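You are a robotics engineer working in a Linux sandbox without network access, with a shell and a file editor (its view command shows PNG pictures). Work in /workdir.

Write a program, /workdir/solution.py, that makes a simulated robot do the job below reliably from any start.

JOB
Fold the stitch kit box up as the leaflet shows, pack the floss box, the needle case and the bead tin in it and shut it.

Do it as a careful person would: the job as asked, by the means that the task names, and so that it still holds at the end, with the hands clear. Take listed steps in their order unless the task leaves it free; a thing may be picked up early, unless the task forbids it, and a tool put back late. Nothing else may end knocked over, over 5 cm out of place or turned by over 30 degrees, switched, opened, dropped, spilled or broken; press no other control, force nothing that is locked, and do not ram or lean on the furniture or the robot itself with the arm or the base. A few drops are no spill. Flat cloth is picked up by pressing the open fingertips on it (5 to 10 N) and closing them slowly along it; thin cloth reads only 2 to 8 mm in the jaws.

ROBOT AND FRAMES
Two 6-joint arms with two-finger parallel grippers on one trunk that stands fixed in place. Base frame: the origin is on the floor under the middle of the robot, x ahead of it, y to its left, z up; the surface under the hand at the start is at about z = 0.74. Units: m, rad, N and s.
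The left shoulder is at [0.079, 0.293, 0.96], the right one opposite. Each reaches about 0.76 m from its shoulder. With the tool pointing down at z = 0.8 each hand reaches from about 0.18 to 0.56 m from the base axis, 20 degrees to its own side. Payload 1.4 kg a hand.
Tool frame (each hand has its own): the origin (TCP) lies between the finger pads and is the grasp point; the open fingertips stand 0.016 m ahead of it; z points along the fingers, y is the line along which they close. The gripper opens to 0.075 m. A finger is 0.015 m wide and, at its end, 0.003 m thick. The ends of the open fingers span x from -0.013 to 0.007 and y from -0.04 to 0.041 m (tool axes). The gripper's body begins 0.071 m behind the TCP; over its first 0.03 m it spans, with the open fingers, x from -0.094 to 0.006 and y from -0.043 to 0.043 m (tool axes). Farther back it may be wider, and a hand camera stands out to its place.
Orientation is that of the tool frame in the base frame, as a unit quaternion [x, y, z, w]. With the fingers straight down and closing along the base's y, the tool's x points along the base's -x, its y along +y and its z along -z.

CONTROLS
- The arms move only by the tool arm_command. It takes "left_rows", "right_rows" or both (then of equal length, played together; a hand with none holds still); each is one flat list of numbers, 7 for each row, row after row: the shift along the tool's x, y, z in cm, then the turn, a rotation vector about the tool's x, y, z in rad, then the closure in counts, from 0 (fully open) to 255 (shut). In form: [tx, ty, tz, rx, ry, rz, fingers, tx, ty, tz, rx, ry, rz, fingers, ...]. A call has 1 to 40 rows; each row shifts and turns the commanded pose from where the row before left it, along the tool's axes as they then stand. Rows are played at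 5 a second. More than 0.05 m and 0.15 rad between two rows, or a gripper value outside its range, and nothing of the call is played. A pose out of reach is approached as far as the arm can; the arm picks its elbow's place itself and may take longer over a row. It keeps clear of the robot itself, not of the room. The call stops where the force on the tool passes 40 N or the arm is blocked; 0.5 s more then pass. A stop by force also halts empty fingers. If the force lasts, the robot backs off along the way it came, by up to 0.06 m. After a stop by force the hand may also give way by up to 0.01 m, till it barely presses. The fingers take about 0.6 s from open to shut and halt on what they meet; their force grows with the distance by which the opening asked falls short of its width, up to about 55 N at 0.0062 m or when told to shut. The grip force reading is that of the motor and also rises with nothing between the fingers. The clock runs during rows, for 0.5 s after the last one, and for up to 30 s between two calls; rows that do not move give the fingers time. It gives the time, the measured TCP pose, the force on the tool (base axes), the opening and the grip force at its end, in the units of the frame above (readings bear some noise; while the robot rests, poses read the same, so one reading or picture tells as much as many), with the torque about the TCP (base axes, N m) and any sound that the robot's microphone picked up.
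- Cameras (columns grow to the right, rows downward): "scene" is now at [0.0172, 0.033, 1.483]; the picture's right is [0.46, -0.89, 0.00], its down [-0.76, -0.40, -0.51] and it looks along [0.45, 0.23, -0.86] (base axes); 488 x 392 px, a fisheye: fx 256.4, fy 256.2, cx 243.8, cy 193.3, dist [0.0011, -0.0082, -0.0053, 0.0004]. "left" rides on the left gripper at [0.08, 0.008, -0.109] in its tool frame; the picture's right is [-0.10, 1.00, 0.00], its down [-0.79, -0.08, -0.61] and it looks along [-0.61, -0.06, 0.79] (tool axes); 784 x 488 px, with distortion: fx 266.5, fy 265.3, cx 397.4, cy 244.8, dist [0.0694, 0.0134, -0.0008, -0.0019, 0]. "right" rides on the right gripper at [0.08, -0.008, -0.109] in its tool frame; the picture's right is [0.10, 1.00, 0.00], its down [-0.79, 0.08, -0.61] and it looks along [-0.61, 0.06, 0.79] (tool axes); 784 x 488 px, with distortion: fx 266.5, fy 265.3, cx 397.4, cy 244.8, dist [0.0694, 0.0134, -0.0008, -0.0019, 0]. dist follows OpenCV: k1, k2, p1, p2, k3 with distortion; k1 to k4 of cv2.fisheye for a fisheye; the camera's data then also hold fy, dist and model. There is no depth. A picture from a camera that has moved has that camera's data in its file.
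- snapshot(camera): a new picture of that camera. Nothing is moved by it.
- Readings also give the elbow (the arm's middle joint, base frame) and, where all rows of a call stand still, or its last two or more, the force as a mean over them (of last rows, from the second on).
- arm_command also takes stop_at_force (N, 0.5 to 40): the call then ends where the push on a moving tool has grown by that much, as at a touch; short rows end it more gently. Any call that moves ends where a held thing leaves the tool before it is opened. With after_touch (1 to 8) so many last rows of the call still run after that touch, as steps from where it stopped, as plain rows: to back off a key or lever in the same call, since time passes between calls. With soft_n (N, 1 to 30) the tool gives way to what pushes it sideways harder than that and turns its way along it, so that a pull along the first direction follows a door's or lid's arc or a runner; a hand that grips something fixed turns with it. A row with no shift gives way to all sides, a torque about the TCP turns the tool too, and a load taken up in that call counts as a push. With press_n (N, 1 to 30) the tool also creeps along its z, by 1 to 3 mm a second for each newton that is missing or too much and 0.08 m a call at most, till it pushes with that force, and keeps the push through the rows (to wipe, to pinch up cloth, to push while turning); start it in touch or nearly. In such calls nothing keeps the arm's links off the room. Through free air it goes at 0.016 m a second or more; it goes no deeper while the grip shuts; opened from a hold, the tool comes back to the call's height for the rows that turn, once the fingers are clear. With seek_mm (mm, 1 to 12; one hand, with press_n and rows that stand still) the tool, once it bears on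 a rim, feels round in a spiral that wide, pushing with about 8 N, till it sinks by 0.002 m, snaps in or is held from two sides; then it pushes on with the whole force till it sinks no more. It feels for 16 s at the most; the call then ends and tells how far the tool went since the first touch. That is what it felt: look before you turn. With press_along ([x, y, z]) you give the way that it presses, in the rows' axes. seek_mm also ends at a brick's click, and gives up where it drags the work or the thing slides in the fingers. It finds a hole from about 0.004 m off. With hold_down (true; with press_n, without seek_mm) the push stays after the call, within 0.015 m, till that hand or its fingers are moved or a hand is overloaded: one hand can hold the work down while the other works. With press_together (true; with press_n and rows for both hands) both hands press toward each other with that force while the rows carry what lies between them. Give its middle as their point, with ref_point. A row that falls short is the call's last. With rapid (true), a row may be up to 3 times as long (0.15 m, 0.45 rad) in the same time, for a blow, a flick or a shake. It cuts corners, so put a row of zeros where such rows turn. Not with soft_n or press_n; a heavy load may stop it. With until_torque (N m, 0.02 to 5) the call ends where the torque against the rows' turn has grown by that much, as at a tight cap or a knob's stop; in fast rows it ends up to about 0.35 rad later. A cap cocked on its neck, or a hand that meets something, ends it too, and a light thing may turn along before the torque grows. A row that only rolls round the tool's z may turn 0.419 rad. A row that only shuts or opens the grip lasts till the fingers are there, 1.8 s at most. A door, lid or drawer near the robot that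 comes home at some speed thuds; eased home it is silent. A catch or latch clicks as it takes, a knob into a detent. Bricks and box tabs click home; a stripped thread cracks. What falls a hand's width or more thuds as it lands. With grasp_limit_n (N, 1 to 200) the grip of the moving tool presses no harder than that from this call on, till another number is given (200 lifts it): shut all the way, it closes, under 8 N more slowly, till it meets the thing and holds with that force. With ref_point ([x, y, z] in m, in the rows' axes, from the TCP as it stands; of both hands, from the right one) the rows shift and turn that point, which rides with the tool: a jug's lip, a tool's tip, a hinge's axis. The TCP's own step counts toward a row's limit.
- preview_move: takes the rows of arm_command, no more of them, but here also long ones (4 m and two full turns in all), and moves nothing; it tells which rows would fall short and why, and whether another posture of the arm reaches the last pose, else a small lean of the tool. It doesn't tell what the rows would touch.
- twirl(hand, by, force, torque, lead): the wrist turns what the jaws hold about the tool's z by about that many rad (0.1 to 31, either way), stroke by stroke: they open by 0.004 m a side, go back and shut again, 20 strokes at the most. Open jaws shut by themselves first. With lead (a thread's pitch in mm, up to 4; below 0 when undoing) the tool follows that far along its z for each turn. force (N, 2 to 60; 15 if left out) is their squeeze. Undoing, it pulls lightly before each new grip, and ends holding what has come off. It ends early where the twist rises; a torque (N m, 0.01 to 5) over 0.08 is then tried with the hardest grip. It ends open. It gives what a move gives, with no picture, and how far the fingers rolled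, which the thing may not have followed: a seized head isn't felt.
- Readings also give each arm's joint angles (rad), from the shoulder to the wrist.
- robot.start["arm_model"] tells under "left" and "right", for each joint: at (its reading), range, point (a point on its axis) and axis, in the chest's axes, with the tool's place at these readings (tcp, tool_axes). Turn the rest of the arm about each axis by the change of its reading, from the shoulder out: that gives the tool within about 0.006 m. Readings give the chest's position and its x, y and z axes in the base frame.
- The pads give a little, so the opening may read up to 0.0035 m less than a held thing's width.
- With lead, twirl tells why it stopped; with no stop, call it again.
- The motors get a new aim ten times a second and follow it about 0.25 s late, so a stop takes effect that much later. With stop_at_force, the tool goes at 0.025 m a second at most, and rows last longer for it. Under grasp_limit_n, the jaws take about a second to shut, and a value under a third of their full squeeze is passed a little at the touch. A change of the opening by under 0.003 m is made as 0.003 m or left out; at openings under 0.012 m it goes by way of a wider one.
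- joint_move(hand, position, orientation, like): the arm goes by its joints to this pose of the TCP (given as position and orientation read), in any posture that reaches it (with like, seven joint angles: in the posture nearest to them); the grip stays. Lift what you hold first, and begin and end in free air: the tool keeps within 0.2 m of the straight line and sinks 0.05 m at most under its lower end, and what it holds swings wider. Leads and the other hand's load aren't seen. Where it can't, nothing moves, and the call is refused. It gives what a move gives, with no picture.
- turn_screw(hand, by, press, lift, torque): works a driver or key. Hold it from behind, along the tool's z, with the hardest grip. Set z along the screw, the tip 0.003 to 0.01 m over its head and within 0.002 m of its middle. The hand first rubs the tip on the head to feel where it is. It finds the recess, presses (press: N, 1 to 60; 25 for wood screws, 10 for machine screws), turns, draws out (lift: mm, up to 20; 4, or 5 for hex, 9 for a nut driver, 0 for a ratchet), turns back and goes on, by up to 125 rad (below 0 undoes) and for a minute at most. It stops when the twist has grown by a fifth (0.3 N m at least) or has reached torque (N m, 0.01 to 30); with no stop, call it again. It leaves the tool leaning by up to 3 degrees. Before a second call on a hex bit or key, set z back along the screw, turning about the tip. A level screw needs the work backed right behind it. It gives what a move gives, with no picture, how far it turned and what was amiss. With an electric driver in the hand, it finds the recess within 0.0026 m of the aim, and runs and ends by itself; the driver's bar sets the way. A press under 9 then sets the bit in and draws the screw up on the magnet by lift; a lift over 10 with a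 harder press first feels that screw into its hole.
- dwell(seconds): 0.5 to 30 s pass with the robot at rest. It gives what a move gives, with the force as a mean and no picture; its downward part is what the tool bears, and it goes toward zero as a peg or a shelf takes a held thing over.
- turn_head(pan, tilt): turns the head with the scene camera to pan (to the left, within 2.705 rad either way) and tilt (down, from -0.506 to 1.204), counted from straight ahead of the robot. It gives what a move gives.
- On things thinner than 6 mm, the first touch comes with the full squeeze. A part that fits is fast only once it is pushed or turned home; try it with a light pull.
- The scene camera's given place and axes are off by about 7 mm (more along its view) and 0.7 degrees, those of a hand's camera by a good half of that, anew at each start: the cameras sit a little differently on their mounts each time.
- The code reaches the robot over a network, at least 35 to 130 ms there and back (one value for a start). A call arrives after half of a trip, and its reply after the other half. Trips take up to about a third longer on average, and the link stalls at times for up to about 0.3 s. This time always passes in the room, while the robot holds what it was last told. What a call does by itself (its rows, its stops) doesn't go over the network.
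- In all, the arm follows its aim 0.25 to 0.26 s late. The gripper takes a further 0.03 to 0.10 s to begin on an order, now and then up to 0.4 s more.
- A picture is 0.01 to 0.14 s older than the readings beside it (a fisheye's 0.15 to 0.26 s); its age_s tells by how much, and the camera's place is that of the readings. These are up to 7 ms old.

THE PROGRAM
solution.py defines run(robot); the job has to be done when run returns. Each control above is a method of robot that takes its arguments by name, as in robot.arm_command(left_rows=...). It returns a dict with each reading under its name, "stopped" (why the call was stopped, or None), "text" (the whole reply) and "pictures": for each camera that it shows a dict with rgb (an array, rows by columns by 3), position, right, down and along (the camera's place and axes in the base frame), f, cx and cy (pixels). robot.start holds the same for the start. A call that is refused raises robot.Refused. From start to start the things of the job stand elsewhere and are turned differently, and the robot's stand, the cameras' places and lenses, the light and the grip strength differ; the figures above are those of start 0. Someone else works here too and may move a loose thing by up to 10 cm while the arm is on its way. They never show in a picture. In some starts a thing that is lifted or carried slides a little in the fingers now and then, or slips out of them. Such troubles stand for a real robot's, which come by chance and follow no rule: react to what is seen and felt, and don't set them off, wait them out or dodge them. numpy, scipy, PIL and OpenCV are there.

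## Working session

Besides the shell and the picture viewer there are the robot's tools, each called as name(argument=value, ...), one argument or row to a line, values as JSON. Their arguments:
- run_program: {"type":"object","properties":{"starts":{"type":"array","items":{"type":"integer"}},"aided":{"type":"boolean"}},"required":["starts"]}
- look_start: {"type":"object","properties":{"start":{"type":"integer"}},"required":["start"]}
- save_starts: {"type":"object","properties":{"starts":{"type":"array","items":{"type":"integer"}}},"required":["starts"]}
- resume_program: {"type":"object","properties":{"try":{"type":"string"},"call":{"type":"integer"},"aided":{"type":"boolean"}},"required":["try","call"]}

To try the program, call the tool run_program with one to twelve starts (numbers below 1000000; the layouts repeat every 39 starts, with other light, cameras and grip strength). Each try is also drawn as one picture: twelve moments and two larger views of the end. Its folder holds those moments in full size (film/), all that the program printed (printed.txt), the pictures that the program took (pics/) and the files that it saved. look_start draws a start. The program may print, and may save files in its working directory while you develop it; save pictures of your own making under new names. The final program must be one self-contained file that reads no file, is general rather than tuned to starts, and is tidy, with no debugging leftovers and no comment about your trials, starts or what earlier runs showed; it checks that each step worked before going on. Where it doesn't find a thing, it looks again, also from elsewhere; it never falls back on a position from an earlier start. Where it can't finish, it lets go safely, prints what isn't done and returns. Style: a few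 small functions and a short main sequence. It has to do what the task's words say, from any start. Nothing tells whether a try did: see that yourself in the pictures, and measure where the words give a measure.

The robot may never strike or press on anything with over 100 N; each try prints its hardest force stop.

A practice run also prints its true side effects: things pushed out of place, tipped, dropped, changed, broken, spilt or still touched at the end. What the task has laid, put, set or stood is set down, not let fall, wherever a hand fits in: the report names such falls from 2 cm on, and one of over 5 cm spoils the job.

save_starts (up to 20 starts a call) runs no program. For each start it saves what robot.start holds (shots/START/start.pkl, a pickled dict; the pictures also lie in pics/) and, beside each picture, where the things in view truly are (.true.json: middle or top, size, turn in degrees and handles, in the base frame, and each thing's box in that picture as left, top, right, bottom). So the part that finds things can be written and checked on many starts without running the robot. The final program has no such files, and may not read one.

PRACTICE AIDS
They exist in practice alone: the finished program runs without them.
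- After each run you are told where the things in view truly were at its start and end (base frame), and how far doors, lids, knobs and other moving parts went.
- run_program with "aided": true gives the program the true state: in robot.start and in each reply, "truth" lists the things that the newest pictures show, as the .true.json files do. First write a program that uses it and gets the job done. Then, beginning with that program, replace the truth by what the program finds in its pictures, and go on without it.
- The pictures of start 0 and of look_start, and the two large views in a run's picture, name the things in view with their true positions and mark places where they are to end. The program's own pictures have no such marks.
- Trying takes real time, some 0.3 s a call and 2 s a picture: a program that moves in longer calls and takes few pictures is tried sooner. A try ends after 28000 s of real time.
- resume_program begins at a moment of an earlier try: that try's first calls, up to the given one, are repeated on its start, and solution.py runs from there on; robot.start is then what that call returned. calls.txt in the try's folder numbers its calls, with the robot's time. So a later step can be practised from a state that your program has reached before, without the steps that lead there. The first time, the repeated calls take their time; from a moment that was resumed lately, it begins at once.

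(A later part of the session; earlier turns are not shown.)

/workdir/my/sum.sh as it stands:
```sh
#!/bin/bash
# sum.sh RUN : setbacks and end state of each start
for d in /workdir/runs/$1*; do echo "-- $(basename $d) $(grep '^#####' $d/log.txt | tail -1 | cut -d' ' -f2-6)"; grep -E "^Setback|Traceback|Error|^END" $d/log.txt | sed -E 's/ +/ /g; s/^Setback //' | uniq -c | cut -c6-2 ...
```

run_program(
  starts=[19,5,29,9],
  aided=true,
)

```text
start 19: the program ran to its end; ended at 609 s after 320 calls; force stops 0; side effects: none; picture: runs/054_start19/film.png
truly, at the start (base frame, m): stitch kit box middle [0.433, 0.048, 0.741], turned -1.0 degrees; floss box middle [0.342, -0.232, 0.75], turned 161.0 degrees; stitch kit box inside top [0.433, 0.05, 0.743], turned -1.0 degrees; needle case middle [0.529, -0.203, 0.748], turned -123.0 degrees; bead tin middle [0.316, -0.334, 0.749], turned -19.0 degrees; stitch kit box left side middle [0.322, 0.049, 0.741], turned to 0.0 degrees (shut 90.0, open 0.0); stitch kit box left front ear middle [0.321, -0.049, 0.741], turned to -0.0 degrees (shut 90.0, open 0.0); stitch kit box left back ear middle [0.323, 0.144, 0.741], turned to 0.0 degrees (shut 90.0, open 0.0); stitch kit box front wall middle [0.432, -0.048, 0.741], turned to -0.0 degrees (shut 90.0, open 0.0); stitch kit box wall top middle [0.432, -0.075, 0.741], turned to -0.0 degrees (shut 90.0, open 0.0); stitch kit box back wall middle [0.434, 0.144, 0.741], turned to -0.0 degrees (shut 90.0, open 0.0); stitch kit box inner wall middle [0.432, -0.102, 0.741], turned to 0.0 degrees (shut 90.0, open 0.0); stitch kit box left lid wing middle [0.334, 0.238, 0.741], turned to 0.0 degrees (shut 90.0, open 0.0); stitch kit box lid middle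 [0.435, 0.234, 0.741], turned to 0.0 degrees (shut 90.0, open 0.0); stitch kit box right side middle [0.544, 0.047, 0.741], turned to 0.0 degrees (shut 90.0, open 0.0); stitch kit box right front ear middle [0.543, -0.051, 0.741], turned to -0.0 degrees (shut 90.0, open 0.0)
truly, at the end (base frame, m): stitch kit box middle [0.403, -0.007, 0.741], turned 7.0 degrees; floss box middle [0.368, 0.018, 0.753], turned -172.0 degrees; stitch kit box inside top [0.403, -0.006, 0.743], turned 7.0 degrees; needle case middle [0.403, -0.029, 0.751], turned -172.0 degrees; bead tin middle [0.434, 0.008, 0.761], turned -3.0 degrees; stitch kit box wall top middle [0.412, -0.075, 0.79], turned to 83.9 degrees (shut 90.0, open 0.0); stitch kit box right side middle [0.489, 0.004, 0.766], turned to 89.9 degrees (shut 90.0, open 0.0); stitch kit box right back ear middle [0.454, 0.066, 0.766], turned to 93.4 degrees (shut 90.0, open 0.0); stitch kit box inner wall middle [0.412, -0.072, 0.767], turned to 95.2 degrees (shut 90.0, open 0.0); stitch kit box front wall middle [0.413, -0.079, 0.766], turned to 89.4 degrees (shut 90.0, open 0.0); stitch kit box left back ear middle [0.334, 0.058, 0.766], turned to 77.7 degrees (shut 90.0, open 0.0); stitch kit box left front ear middle [0.355, -0.083, 0.766], turned to 89.6 degrees (shut 90.0, open 0.0); stitch kit box left side middle [0.317, -0.019, 0.766], turned to 89.0 degrees (shut 90.0, open 0.0); stitch kit box back wall middle [0.391, 0.087, 0.744], turned to 5.0 degrees (shut 90.0, open 0.0); stitch kit box right lid wing middle [0.463, 0.166, 0.802], turned to 91.6 degrees (shut 90.0, open 0.0); stitch kit box lid middle [0.381, 0.164, 0.786], turned to 32.2 degrees (shut 90.0, open 0.0)
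truly, parts that move: stitch kit box left side turns from 90 (shut) to 0 (open) degrees: 0 at the start, 0 to 154.1 on the way, 89 at the end; stitch kit box left front ear turns from 90 (shut) to 0 (open) degrees: -0 at the start, -56 to 150.2 on the way, 89.6 at the end; stitch kit box left back ear turns from 90 (shut) to 0 (open) degrees: 0 at the start, -55.9 to 136.8 on the way, 77.7 at the end; stitch kit box front wall turns from 90 (shut) to 0 (open) degrees: -0 at the start, -0 to 90.5 on the way, 89.4 at the end; stitch kit box wall top turns from 90 (shut) to 0 (open) degrees: -0 at the start, -0 to 97.5 on the way, 83.9 at the end; stitch kit box back wall turns from 90 (shut) to 0 (open) degrees: -0 at the start, -1 to 9 on the way, 5 at the end; stitch kit box inner wall turns from 90 (shut) to 0 (open) degrees: 0 at the start, 0 to 109.7 on the way, 95.2 at the end; stitch kit box left lid wing turns from 90 (shut) to 0 (open) degrees: 0 at the start, 0 to 155.8 on the way, 92.6 at the end

start 5: the program ran to its end; ended at 130 s after 63 calls; force stops 0; side effects: none; picture: runs/054_start5/film.png
truly, at the start (base frame, m): stitch kit box middle [0.474, 0.173, 0.741], turned 39.0 degrees; floss box middle [0.518, -0.09, 0.75], turned 1.0 degrees; stitch kit box inside top [0.473, 0.175, 0.743], turned 39.0 degrees; needle case middle [0.69, 0.023, 0.748], turned 82.0 degrees; bead tin middle [0.361, -0.033, 0.749], turned -153.0 degrees; stitch kit box left back ear middle [0.328, 0.177, 0.741], turned to 0.0 degrees (shut 90.0, open 0.0); stitch kit box back wall middle [0.414, 0.248, 0.741], turned to -0.0 degrees (shut 90.0, open 0.0); stitch kit box left lid wing middle [0.277, 0.257, 0.741], turned to 0.0 degrees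 (shut 90.0, open 0.0); stitch kit box lid middle [0.357, 0.318, 0.741], turned to -0.0 degrees (shut 90.0, open 0.0); stitch kit box left side middle [0.388, 0.103, 0.741], turned to 0.0 degrees (shut 90.0, open 0.0); stitch kit box lid flap middle [0.302, 0.384, 0.741], turned to 0.0 degrees (shut 90.0, open 0.0); stitch kit box right back ear middle [0.5, 0.317, 0.741], turned to 0.0 degrees (shut 90.0, open 0.0); stitch kit box right lid wing middle [0.432, 0.383, 0.741], turned to 0.0 degrees (shut 90.0, open 0.0); stitch kit box right side middle [0.56, 0.243, 0.741], turned to -0.0 degrees (shut 90.0, open 0.0); stitch kit box left front ear middle [0.45, 0.028, 0.741], turned to -0.0 degrees (shut 90.0, open 0.0); stitch kit box front wall middle [0.535, 0.099, 0.741], turned to -0.0 degrees (shut 90.0, open 0.0)
truly, at the end (base frame, m): stitch kit box middle [0.474, 0.173, 0.741], turned 39.0 degrees; floss box middle [0.519, -0.343, 0.75], turned -7.0 degrees; stitch kit box inside top [0.473, 0.175, 0.743], turned 39.0 degrees; needle case middle [0.685, 0.022, 0.748], turned 82.0 degrees; bead tin middle [0.392, -0.342, 0.749], turned 159.0 degrees; stitch kit box left lid wing middle [0.277, 0.257, 0.741], turned to 0.0 degrees (shut 90.0, open 0.0); stitch kit box lid middle [0.357, 0.318, 0.741], turned to -0.0 degrees (shut 90.0, open 0.0); stitch kit box left back ear middle [0.328, 0.177, 0.741], turned to 0.0 degrees (shut 90.0, open 0.0); stitch kit box back wall middle [0.414, 0.248, 0.741], turned to -0.0 degrees (shut 90.0, open 0.0); stitch kit box lid flap middle [0.302, 0.384, 0.741], turned to 0.0 degrees (shut 90.0, open 0.0); stitch kit box right lid wing middle [0.432, 0.383, 0.741], turned to 0.0 degrees (shut 90.0, open 0.0); stitch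 kit box left side middle [0.388, 0.103, 0.741], turned to 0.0 degrees (shut 90.0, open 0.0); stitch kit box right back ear middle [0.5, 0.317, 0.741], turned to 0.0 degrees (shut 90.0, open 0.0); stitch kit box right side middle [0.56, 0.243, 0.741], turned to -0.0 degrees (shut 90.0, open 0.0); stitch kit box front wall middle [0.535, 0.099, 0.741], turned to -0.0 degrees (shut 90.0, open 0.0); stitch kit box left front ear middle [0.45, 0.028, 0.741], turned to -0.0 degrees (shut 90.0, open 0.0)
truly, parts that move: stitch kit box left back ear turns from 90 (shut) to 0 (open) degrees: 0 at the start, 0 to 0 on the way, 0 at the end; stitch kit box back wall turns from 90 (shut) to 0 (open) degrees: -0 at the start, -0 to -0 on the way, -0 at the end; stitch kit box left lid wing turns from 90 (shut) to 0 (open) degrees: 0 at the start, 0 to 0 on the way, 0 at the end; stitch kit box lid turns from 90 (shut) to 0 (open) degrees: -0 at the start, -0 to -0 on the way, -0 at the end; stitch kit box left side turns from 90 (shut) to 0 (open) degrees: 0 at the start, 0 to 0 on the way, 0 at the end; stitch kit box lid flap turns from 90 (shut) to 0 (open) degrees: 0 at the start, 0 to 0 on the way, 0 at the end; stitch kit box right back ear turns from 90 (shut) to 0 (open) degrees: 0 at the start, 0 to 0 on the way, 0 at the end; stitch kit box right lid wing turns from 90 (shut) to 0 (open) degrees: 0 at the start, 0 to 0 on the way, 0 at the end

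start 29: the program ran to its end; ended at 265 s after 137 calls; force stops 0; side effects: none; picture: runs/054_start29/film.png
truly, at the start (base frame, m): stitch kit box middle [0.35, 0.064, 0.741], turned -142.0 degrees; floss box middle [0.269, -0.297, 0.75], turned 59.0 degrees; stitch kit box inside top [0.351, 0.063, 0.743], turned -142.0 degrees; needle case middle [0.456, -0.246, 0.748], turned 178.0 degrees; bead tin middle [0.281, -0.165, 0.749], turned 53.0 degrees; stitch kit box right side middle [0.263, -0.004, 0.741], turned to 0.0 degrees (shut 90.0, open 0.0); stitch kit box right front ear middle [0.203, 0.073, 0.741], turned to -0.0 degrees (shut 90.0, open 0.0); stitch kit box right back ear middle [0.321, -0.079, 0.741], turned to 0.0 degrees (shut 90.0, open 0.0); stitch kit box front wall middle [0.291, 0.14, 0.741], turned to -0.0 degrees (shut 90.0, open 0.0); stitch kit box right lid wing middle [0.387, -0.147, 0.741], turned to 0.0 degrees (shut 90.0, open 0.0); stitch kit box wall top middle [0.274, 0.161, 0.741], turned to -0.0 degrees (shut 90.0, open 0.0); stitch kit box back wall middle [0.409, -0.011, 0.741], turned to -0.0 degrees (shut 90.0, open 0.0); stitch kit box inner wall middle [0.258, 0.183, 0.741], turned to 0.0 degrees (shut 90.0, open 0.0); stitch kit box left side middle [0.437, 0.132, 0.741], turned to 0.0 degrees (shut 90.0, open 0.0); stitch kit box left front ear middle [0.377, 0.209, 0.741], turned to -0.0 degrees (shut 90.0, open 0.0); stitch kit box lid middle [0.465, -0.083, 0.741], turned to 0.0 degrees (shut 90.0, open 0.0)
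truly, at the end (base frame, m): stitch kit box middle [0.378, 0.011, 0.741], turned 94.0 degrees; floss box middle [0.332, -0.375, 0.75], turned -15.0 degrees; stitch kit box inside top [0.376, 0.011, 0.743], turned 94.0 degrees; needle case middle [0.509, -0.369, 0.748], turned 172.0 degrees; bead tin middle [0.421, -0.445, 0.749], turned 0.0 degrees; stitch kit box right side middle [0.369, 0.121, 0.742], turned to 0.1 degrees (shut 90.0, open 0.0); stitch kit box right back ear middle [0.274, 0.114, 0.742], turned to 0.2 degrees (shut 90.0, open 0.0); stitch kit box left back ear middle [0.291, -0.107, 0.742], turned to 0.1 degrees (shut 90.0, open 0.0); stitch kit box left side middle [0.386, -0.1, 0.742], turned to 0.0 degrees (shut 90.0, open 0.0); stitch kit box right front ear middle [0.466, 0.129, 0.742], turned to 0.0 degrees (shut 90.0, open 0.0); stitch kit box left lid wing middle [0.197, -0.104, 0.742], turned to 0.3 degrees (shut 90.0, open 0.0); stitch kit box right lid wing middle [0.181, 0.096, 0.742], turned to 0.1 degrees (shut 90.0, open 0.0); stitch kit box left front ear middle [0.484, -0.092, 0.742], turned to 0.1 degrees (shut 90.0, open 0.0); stitch kit box back wall middle [0.282, 0.003, 0.742], turned to 0.1 degrees (shut 90.0, open 0.0); stitch kit box front wall middle [0.473, 0.018, 0.742], turned to 0.2 degrees (shut 90.0, open 0.0); stitch kit box wall top middle [0.501, 0.02, 0.742], turned to -0.0 degrees (shut 90.0, open 0.0)
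truly, parts that move: stitch kit box right side turns from 90 (shut) to 0 (open) degrees: 0 at the start, 0 to 0.1 on the way, 0.1 at the end; stitch kit box right front ear turns from 90 (shut) to 0 (open) degrees: -0 at the start, -0 to 0.1 on the way, 0 at the end; stitch kit box right back ear turns from 90 (shut) to 0 (open) degrees: 0 at the start, 0 to 0.2 on the way, 0.2 at the end; stitch kit box front wall turns from 90 (shut) to 0 (open) degrees: -0 at the start, -0 to 0.3 on the way, 0.2 at the end; stitch kit box right lid wing turns from 90 (shut) to 0 (open) degrees: 0 at the start, 0 to 0.1 on the way, 0.1 at the end; stitch kit box wall top turns from 90 (shut) to 0 (open) degrees: -0 at the start, -0.1 to -0 on the way, -0 at the end; stitch kit box back wall turns from 90 (shut) to 0 (open) degrees: -0 at the start, -0 to 0.1 on the way, 0.1 at the end; stitch kit box inner wall turns from 90 (shut) to 0 (open) degrees: 0 at the start, 0 to 0.1 on the way, 0 at the end

start 9: the program ran to its end; ended at 76 s after 50 calls; force stops 0; side effects: none; picture: runs/054_start9/film.png
truly, at the start (base frame, m): stitch kit box middle [0.367, 0.091, 0.741], turned 5.0 degrees; floss box middle [0.341, -0.247, 0.75], turned 162.0 degrees; stitch kit box inside top [0.367, 0.093, 0.743], turned 5.0 degrees; needle case middle [0.264, -0.377, 0.748], turned 103.0 degrees; bead tin middle [0.438, -0.185, 0.749], turned 46.0 degrees; stitch kit box left side middle [0.257, 0.081, 0.741], turned to 0.0 degrees (shut 90.0, open 0.0); stitch kit box front wall middle [0.376, -0.004, 0.741], turned to -0.0 degrees (shut 90.0, open 0.0); stitch kit box back wall middle [0.359, 0.186, 0.741], turned to -0.0 degrees (shut 90.0, open 0.0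); stitch kit box left front ear middle [0.266, -0.016, 0.741], turned to -0.0 degrees (shut 90.0, open 0.0); stitch kit box left back ear middle [0.249, 0.176, 0.741], turned to 0.0 degrees (shut 90.0, open 0.0); stitch kit box wall top middle [0.378, -0.032, 0.741], turned to -0.0 degrees (shut 90.0, open 0.0); stitch kit box inner wall middle [0.381, -0.058, 0.741], turned to 0.0 degrees (shut 90.0, open 0.0); stitch kit box right side middle [0.477, 0.101, 0.741], turned to 0.0 degrees (shut 90.0, open 0.0); stitch kit box right front ear middle [0.486, 0.004, 0.741], turned to -0.0 degrees (shut 90.0, open 0.0); stitch kit box right back ear middle [0.469, 0.196, 0.741], turned to 0.0 degrees (shut 90.0, open 0.0); stitch kit box lid middle [0.351, 0.277, 0.741], turned to 0.0 degrees (shut 90.0, open 0.0)
truly, at the end (base frame, m): stitch kit box middle [0.367, 0.091, 0.741], turned 5.0 degrees; floss box middle [0.341, -0.247, 0.75], turned 162.0 degrees; stitch kit box inside top [0.367, 0.093, 0.743], turned 5.0 degrees; needle case middle [0.335, -0.378, 0.748], turned 165.0 degrees; bead tin middle [0.438, -0.185, 0.749], turned 46.0 degrees; stitch kit box lid middle [0.351, 0.277, 0.741], turned to 0.0 degrees (shut 90.0, open 0.0); stitch kit box left lid wing middle [0.251, 0.271, 0.741], turned to 0.0 degrees (shut 90.0, open 0.0); stitch kit box back wall middle [0.359, 0.186, 0.741], turned to -0.0 degrees (shut 90.0, open 0.0); stitch kit box lid flap middle [0.343, 0.362, 0.741], turned to 0.0 degrees (shut 90.0, open 0.0); stitch kit box left back ear middle [0.249, 0.176, 0.741], turned to 0.0 degrees (shut 90.0, open 0.0); stitch kit box right lid wing middle [0.45, 0.288, 0.741], turned to 0.0 degrees (shut 90.0, open 0.0); stitch kit box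 right back ear middle [0.469, 0.196, 0.741], turned to 0.0 degrees (shut 90.0, open 0.0); stitch kit box left side middle [0.257, 0.081, 0.741], turned to 0.0 degrees (shut 90.0, open 0.0); stitch kit box inner wall middle [0.381, -0.058, 0.741], turned to 0.0 degrees (shut 90.0, open 0.0); stitch kit box right side middle [0.477, 0.101, 0.741], turned to 0.0 degrees (shut 90.0, open 0.0); stitch kit box wall top middle [0.378, -0.032, 0.741], turned to -0.0 degrees (shut 90.0, open 0.0)
truly, parts that move: stitch kit box left side turns from 90 (shut) to 0 (open) degrees: 0 at the start, 0 to 0 on the way, 0 at the end; stitch kit box front wall turns from 90 (shut) to 0 (open) degrees: -0 at the start, -0 to -0 on the way, -0 at the end; stitch kit box back wall turns from 90 (shut) to 0 (open) degrees: -0 at the start, -0 to -0 on the way, -0 at the end; stitch kit box left front ear turns from 90 (shut) to 0 (open) degrees: -0 at the start, -0 to -0 on the way, -0 at the end; stitch kit box left back ear turns from 90 (shut) to 0 (open) degrees: 0 at the start, 0 to 0 on the way, 0 at the end; stitch kit box wall top turns from 90 (shut) to 0 (open) degrees: -0 at the start, -0 to -0 on the way, -0 at the end; stitch kit box inner wall turns from 90 (shut) to 0 (open) degrees: 0 at the start, 0 to 0 on the way, 0 at the end; stitch kit box right side turns from 90 (shut) to 0 (open) degrees: 0 at the start, 0 to 0 on the way, 0 at the end
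```

```bash
cd /workdir; my/sum.sh 054
```

```text
-- 054_start19 15 call 287 t581 False
 1 (fold the front over the ears): stopped in row 33 (right hand): the arm was blocked (hand on something outside); the commanded pose is now the measured one
 1 (pack the bead tin): the box is not seen where it was
 3 (pack the bead tin): a hand cannot get there
 4 (clear): a hand cannot get there
 1 END box[403. -7. 1.] 7 t0 FW89.4 WT83.9 IW95.2 BW5 LID32 FL71? LS89 LFE90 LBE78 LLW93? RS90 RFE90? RBE93 RLW92 fuv[-32 29 13]1 nuv[ -3 -22 11]1 buv[33 11 21]-10t29
-- 054_start29 2 call 133 t257 False
 4 (fold up the left side): the side springs back
 1 END box[378. 11. 1.] 94 t0 FL-1? f[ 332 -375 10]-15 n[ 509 -369 8]-8 b[ 421 -445 9]0
-- 054_start5 1 call 59 t122 False
 1 (make room): stopped in row 20 (right hand): the arm was blocked (hand on something outside); the commanded pose is now the measured one
 1 (make room): stopped in row 20 (right hand): the arm was blocked; the commanded pose is now the measured one
 2 (make room): stopped in row 20 (right hand): the arm was blocked (hand on something outside); the commanded pose is now the measured one
 1 END box[474. 173. 1.] 39 t0 f[ 519 -343 10]-7 n[685 22 8]82 b[ 392 -342 9]-21
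-- 054_start9 1 call 46 t69 False
 4 (make room): the floss box is not where it was
 1 END box[367. 91. 1.] 5 t0 f[ 341 -247 10]-18 n[ 335 -378 8]-15 b[ 438 -185 9]46
```

```bash
cd /workdir; wc -l src/*.py; cat my/lg.sh my/r.sh my/sum.sh; ls runs | tail -10
```

```text
  127 src/a_geom.py
  284 src/b_vis.py
  200 src/c_arm.py
  203 src/d_job.py
   89 src/dbg.py
  161 src/e_items.py
  278 src/f_fold.py
   45 src/g_main.py
   31 src/harness.py
 1418 total
#!/bin/bash
# lg.sh RUN[_startK] [from-step [to-step]] : short log
cat /workdir/runs/$1*/log.txt | awk -v a=${2:-0} -v b=${3:-99} '/^=====/{k=$2} k>=a&&k<=b' | sed -E 's/ (LS|RS|LFE|RFE|LBE|RBE)(8[4-9]|9[0-3])\??//g; s/ [LR][FB]E-[34][0-9]\??//g; s/ +/ /g; s/\[ /[/g; s/\. / /g; s/\.\]/]/g; s/ m0.0[0-3]//g; s/ t0//' | cut -c1-${W:-190}
#!/bin/bash
# r.sh RUN_startK/sN|None LAST [SNAP]
cd /workdir; R=None; [ "$1" != None ] && R="'/workdir/$(ls runs/$1.pkl)'"
(cat src/[a-g]_*.py src/dbg.py; echo "RESUME=$R; LAST=${2:-16}; SNAP=${3:-1}"; cat src/harness.py) > solution.py; python3 -m pyflakes solution.py 2>/dev/null; python3 -c "import ast;ast.parse(open('solution.py').read())"
#!/bin/bash
# sum.sh RUN : setbacks and end state of each start
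for d in /workdir/runs/$1*; do echo "-- $(basename $d) $(grep '^#####' $d/log.txt | tail -1 | cut -d' ' -f2-6)"; grep -E "^Setback|Traceback|Error|^END" $d/log.txt | sed -E 's/ +/ /g; s/^Setback //' | uniq -c | cut -c6-230; done
049_start19
050_start19
051_start19
052_start19
053_start19
053_start5
054_start19
054_start29
054_start5
054_start9
```

```bash
cd /workdir; cat src/a_geom.py src/c_arm.py
```

```text
import re

import cv2
import numpy as np
from scipy.optimize import least_squares
from scipy.spatial.transform import Rotation

# Lengths are in mm and angles in degrees; heights count from the table top.
TABLE_Z = 740.0
X, Y, Z = np.eye(3)


class Setback(Exception):
    """A step has not come off."""


def check(ok, complaint):
    if not ok:
        raise Setback(complaint)


def unit(v):
    return np.asarray(v, float) / np.linalg.norm(v)


def rot(axis, deg):
    return Rotation.from_rotvec(unit(axis) * np.radians(deg)).as_matrix()


def frame(R=np.eye(3), p=(0, 0, 0)):
    T = np.eye(4)
    T[:3, :3], T[:3, 3] = R, p
    return T


def about(R, point):
    """The rigid motion that turns by R round a point."""
    return frame(R, point - R @ point)


def apply(T, points):
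    return np.asarray(points, float) @ T[:3, :3].T + T[:3, 3]


def flat_frame(x, y, yaw):
    return frame(rot(Z, yaw), (x, y, 0))


def wrap(deg):
    return (deg + 180) % 360 - 180


def leaning(toward, deg):
    """The way that leans by deg from straight down toward a level direction."""
    return np.sin(np.radians(deg)) * unit(toward) - np.cos(np.radians(deg)) * Z


def raised(T, height):
    return frame(p=height * Z) @ T


def apart(a, b):
    """The level distance between two places."""
    return np.linalg.norm(np.subtract(a[:2], b[:2]))


def polar(out, deg):
    """The way that rises by deg from a level direction."""
    return np.cos(np.radians(deg)) * out + np.sin(np.radians(deg)) * Z


# ---------------------------------------------------------------- the blank
# Box axes: u along the front wall, v from the front wall to the lid, z up.
CARD = 2.8


def mirrored(half):
    return half + [(-u, v) for u, v in half[::-1]]


def make_panels():
    """name: (parent, a point of its crease, direction away from the crease, outline)"""
    panels = {
        'base': (None, None, None, mirrored([(86.5, -71.6), (86.5, 71.6)])),
        'front': ('base', (0, -71.6), (0, -1), mirrored([(87.8, -119.6), (87.8, -71.6)])),
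        'top': ('front', (0, -119.6), (0, -1), mirrored([(84.5, -126.5), (84.5, -119.6)])),
        'inner': ('top', (0, -126.5), (0, -1), mirrored([(81, -170.9), (84.2, -126.5)])),
        'back': ('base', (0, 71.6), (0, 1), mirrored([(86.7, 71.6), (86.7, 119.6)])),
        'lid': ('back', (0, 119.6), (0, 1), mirrored([(83.2, 119.6), (83.2, 252.5)])),
        'flap': ('lid', (0, 252.5), (0, 1), mirrored([(77, 252.5), (77, 272), (73, 285), (65, 292.5)])),
    }
    halves = {
        'side': ('base', (86.5, 0), (1, 0), [(86.5, -68.2), (134.4, -68.2), (134.4, 68.2), (86.5, 68.2)]),
        'front ear': ('side', (0, -68.2), (0, -1), [(90.7, -68.2), (90.7, -126.6), (122.1, -126.6), (132.4, -106.7), (132.6, -68.2)]),
        'back ear': ('side', (0, 68.2), (0, 1), [(90.2, 68.2), (132.6, 68.2), (132.6, 101.7), (122.5, 122.4), (90.2, 122.4)]),
        'wing': ('lid', (82, 0), (1, 0), [(83.2, 125.2), (93, 127.4), (101.4, 133.6), (113.4, 150.3), (122.1, 167.7), (122.1, 229.2), (83.2, 244.2)]),
        'tab': ('inner', None, None, [(31, -174.4), (64, -174.4), (64, -170.9), (31, -170.9)]),
    }
    for s in (-1, 1):
        for name, (parent, point, out, outline) in halves.items():
            panels[name, s] = ((parent, s) if parent in halves else parent,
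                               point and (s * point[0], point[1]), out and (s * out[0], out[1]),
                               [(s * u, v) for u, v in outline[::s]])
    return panels


PANELS = make_panels()
CREASES = [name for name, panel in PANELS.items() if panel[1]]
SLOTS = [[(s * 30, -67.6), (s * 66.5, -67.6), (s * 66.5, -62.9), (s * 30, -62.9)][::-s] for s in (-1, 1)]


def crease(name):
    """A point and the axis of a panel's crease in the flat blank, and the way out from it."""
    _, point, out, _ = PANELS[name]
    out = np.array([*out, 0.0])
    return np.array([*point, CARD / 2]), np.cross(out, Z), out


def panel_frames(root, folds):
    """For each panel, the motion that takes it from the flat blank to its place."""
    frames = {}
    for name, (parent, point, _, _) in PANELS.items():
        frames[name] = frames[parent] if parent else root
        if point:
            point, axis, _ = crease(name)
            frames[name] = frames[name] @ about(rot(axis, folds[name]), point)
    return frames


# ---------------------------------------------------------------- the arms
TIP = frame(p=(0, 0, 16))
JOINTS = [0, 1, 3, 4, 5, 6]
STIFFNESS = np.array([72, 72, 72, 9, 9, 9]) * 1000.0  # of the joints, in N mm / rad


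def rotvec(R):
    return Rotation.from_matrix(R).as_rotvec()


def turned(vector):
    return Rotation.from_rotvec(vector).as_matrix()


def pose(tip, along=-Z, closing=Y):
    """A fingertip pose from the way the fingers point and the line on which they close."""
    z = unit(along)
    y = unit(closing - z * (z @ closing))
    return frame(np.column_stack([np.cross(y, z), y, z]), tip)


def blend(A, B, share):
    return frame(turned(share * rotvec(B[:3, :3] @ A[:3, :3].T)) @ A[:3, :3], A[:3, 3] + share * (B[:3, 3] - A[:3, 3]))


def between(start, goal, speed, turn):
    """Even steps from one state to another; a state gives each hand's (command, gap)."""
    legs = [(hand, *start[hand], *goal[hand]) for hand in goal]
    count = max(max(np.linalg.norm(B[:3, 3] - A[:3, 3]) / speed, np.degrees(np.linalg.norm(rotvec(A[:3, :3].T @ B[:3, :3]))) / turn)
                for _, A, _, B, _ in legs)
    return [{hand: (blend(A, B, share), a + share * (b - a)) for hand, A, a, B, b in legs}
            for share in np.linspace(0, 1, max(1, int(np.ceil(count))) + 1)[1:]]


class Hand:
    """One arm. Its poses are those of the point between the fingertips."""

    def __init__(self, name, start):
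        self.name = name
        self.side = 1 if name == 'left' else -1
        model = start['arm_model'][name]
        chest = np.array(start['chest position']) * 1000 - TABLE_Z * Z
        self.rest = np.array(model['at'])[JOINTS]
        self.limits = np.array(model['range'])[JOINTS]
        self.pivots = np.array(model['point'])[JOINTS] * 1000 + chest
        self.axes = np.array([unit(model['axis'][j]) for j in JOINTS])
        self.home = frame(Rotation.from_matrix(np.transpose(model['tool_axes'])).as_matrix(), np.array(model['tcp']) * 1000 + chest) @ TIP
        self.error = np.zeros(6)
        self.mount = np.zeros(3)
        self.note(start)
        self.aim = self.read
        self.gap = 75.0

    def note(self, reply):
        n = self.name
        self.read = frame(Rotation.from_quat(reply[n + '_orientation']).as_matrix(), np.array(reply[n + '_position']) * 1000 - TABLE_Z * Z) @ TIP
        self.joints = np.array(reply[n + '_joint angles'])[JOINTS]
        self.force = np.array(reply[n + '_ft_force'])
        self.width = reply[n + '_grip_width'] * 1000

    def rows(self, steps):
        """The rows that take the command through these (pose, gap) steps."""
        rows = []
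        for T, self.gap in steps:
            step = TIP @ np.linalg.inv(self.aim) @ T @ np.linalg.inv(TIP)
            rows += [*step[:3, 3] / 10, *rotvec(step[:3, :3]), np.clip(255 * (1 - self.gap / 75), 0, 255)]
            self.aim = T
        return [float(value) for value in rows]

    def true(self):
        return frame(turned(np.radians(self.error[3:])) @ self.read[:3, :3], self.read[:3, 3] + self.error[:3])

    def tip(self):
        return self.true()[:3, 3]

    def away(self, point):
        """The level way from the shoulder to a point."""
        return np.array([*np.subtract(point[:2], self.pivots[0, :2]), 0])

    def forward(self, joints):
        """The pose at these joint angles, and its Jacobian."""
        T, pivots, axes = np.eye(4), [], []
        for pivot, axis, angle in zip(self.pivots, self.axes, joints - self.rest):
            pivots.append(apply(T, pivot))
            axes.append(T[:3, :3] @ axis)
            T = T @ about(turned(axis * angle), pivot)
        T = T @ self.home
        return T, np.vstack([np.cross(axes, T[:3, 3] - pivots).T, np.transpose(axes)])

    def solve(self, target):
        """Joint angles for a pose, and the mm by which they miss it."""
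        joints, weight = np.array([0.5 * -self.side, 0.9, 1.1, 0.6, 1.57, 0]), np.array([1, 1, 1, 200, 200, 200])
        for _ in range(40):
            T, J = self.forward(joints)
            miss = weight * np.r_[target[:3, 3] - T[:3, 3], rotvec(target[:3, :3] @ T[:3, :3].T)]
            if np.linalg.norm(miss) < 0.1:
                break
            J = J * weight[:, None]
            step = J.T @ np.linalg.solve(J @ J.T + 100 * np.eye(6), miss)
            joints = np.clip(joints + step / max(1, abs(step).max() / 0.4), *self.limits.T)
        return joints, np.linalg.norm(miss)

    def reaches(self, target):
        """Whether a pose is within the joints' ranges, with the camera clear of the trunk."""
        joints, miss = self.solve(target)
        return miss < 1 and abs(joints[:, None] - self.limits).min() > 0.13 and apply(target, (105, 0, -125))[0] > 172

    def aim_for(self, target, push=None):
        """The command that brings the fingertips to a true pose while they push with a force."""
        target = frame(turned(-np.radians(self.error[3:])) @ target[:3, :3], target[:3, 3] - self.error[:3])
        if push is None:
            return target
        joints = self.solve(target)[0]
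        T, J = self.forward(joints)
        return target @ np.linalg.inv(T) @ self.forward(joints + J[:3].T @ push / STIFFNESS)[0]


class Rig:
    """The robot with its two hands and its cameras."""

    def __init__(self, robot):
        self.robot = robot
        self.left, self.right = self.hands = [Hand(name, robot.start) for name in ('left', 'right')]
        self.head_error = None
        self.clicks = 0

    def note(self, reply):
        for hand in self.hands:
            hand.note(reply)
        self.clicks += ''.join(re.findall(r'heard:.*', reply['text'])).count('click')
        return reply

    def dwell(self, seconds):
        self.note(self.robot.dwell(seconds=seconds))

    def play(self, paths, speed=30, turn=7, wait=0, laden=False, **options):
        """Move hands together through lists of (command, gap of the fingers), by at most
        `speed` mm and `turn` degrees a row, and then keep still for `wait` rows."""
        state = {hand: (hand.aim, hand.gap) for hand in self.hands}
        plan = []
        for i in range(max(map(len, paths.values()))):
            goal = {**state, **{hand: path[min(i, len(path) - 1)] for hand, path in paths.items()}}
            plan += between(state, goal, speed, turn)
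            state = goal
        plan += [state] * wait
        moving, breaks = list(paths), 0
        while plan:
            rows = {hand.name + '_rows': hand.rows([row[hand] for row in plan[:40]]) for hand in moving}
            reply = self.note(self.robot.arm_command(**rows, **options))
            short = [hand for hand in moving if f'{hand.name} hand out of reach' in reply['text']]
            if not reply['stopped'] and not short:
                plan = plan[40:]
                continue
            row = re.search(r'row (\d+)', reply['text'])
            last = int(row[1]) - 1 if row else len(plan[:40]) - 1
            for hand in self.hands:
                hand.aim, hand.gap = plan[last][hand]
                if reply['stopped'] or hand in short:
                    hand.aim = hand.read
            # Card that springs from between the fingers stops a call too, which does no harm.
            check(not reply['stopped'] or 'left the tool' in reply['stopped'] and not laden, reply['stopped'])
            check(breaks < 7, 'a hand cannot get there')
            rest = plan[last + bool(short):]
            plan = rest and between({hand: (hand.aim, hand.gap) for hand in self.hands}, rest[0], 15, turn) + rest[1:]
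            moving, breaks = self.hands, breaks + 1

    def view(self, hand=None, sure=False):
        """A new picture from a hand's camera, or from the head's."""
        name = hand.name if hand else 'scene'
        view = View(self.robot.snapshot(camera=name)['pictures'][name], hand and hand.read[:3, 3])
        if hand:
            view.read[:3, 3] += hand.read[:3, :3] @ hand.mount
            view.prior = view.error = hand.error * (1 if sure else 0.7)
        elif self.head_error is not None:
            view.prior = view.error = self.head_error
            view.spread = view.spread / 20
        return view

    def find_mount(self, hand):
        """Learn how a camera sits on its hand from where it sees the open fingertips."""
        view = self.view(hand)
        view.error = np.zeros(6)
        corners = np.array([(7, -39.3, -1), (7, 39.3, -1)])
        finger = (view.light < 0.36) & (np.ptp(view.rgb, axis=2) < 0.06)
        rays = []
        for x, y in view.project(apply(hand.read, corners))[0].astype(int):
            labels = cv2.connectedComponents(finger[y - 30:y + 30, x - 30:x + 30].astype(np.uint8))[1]
            if not labels[-1].any():
                return False
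            rows, columns = np.nonzero(labels == np.bincount(labels[-1][labels[-1] > 0]).argmax())
            pixel = np.array([columns[rows < rows.min() + 3].mean() + x - 30, rows.min() + y - 30.5])
            rays.append(hand.read[:3, :3].T @ view.read[:3, :3] @ [*(pixel - view.centre) / view.f, 1])
        depths, miss = np.linalg.lstsq(np.column_stack([-rays[0], rays[1]]), corners[1] - corners[0], rcond=None)[:2]
        shift = corners.mean(0) - depths @ rays / 2 - apply(np.linalg.inv(hand.read), view.read[:3, 3])
        if miss[0] > 9 or np.linalg.norm(shift) > 20:
            return False
        hand.mount = hand.mount + shift
        return True
```

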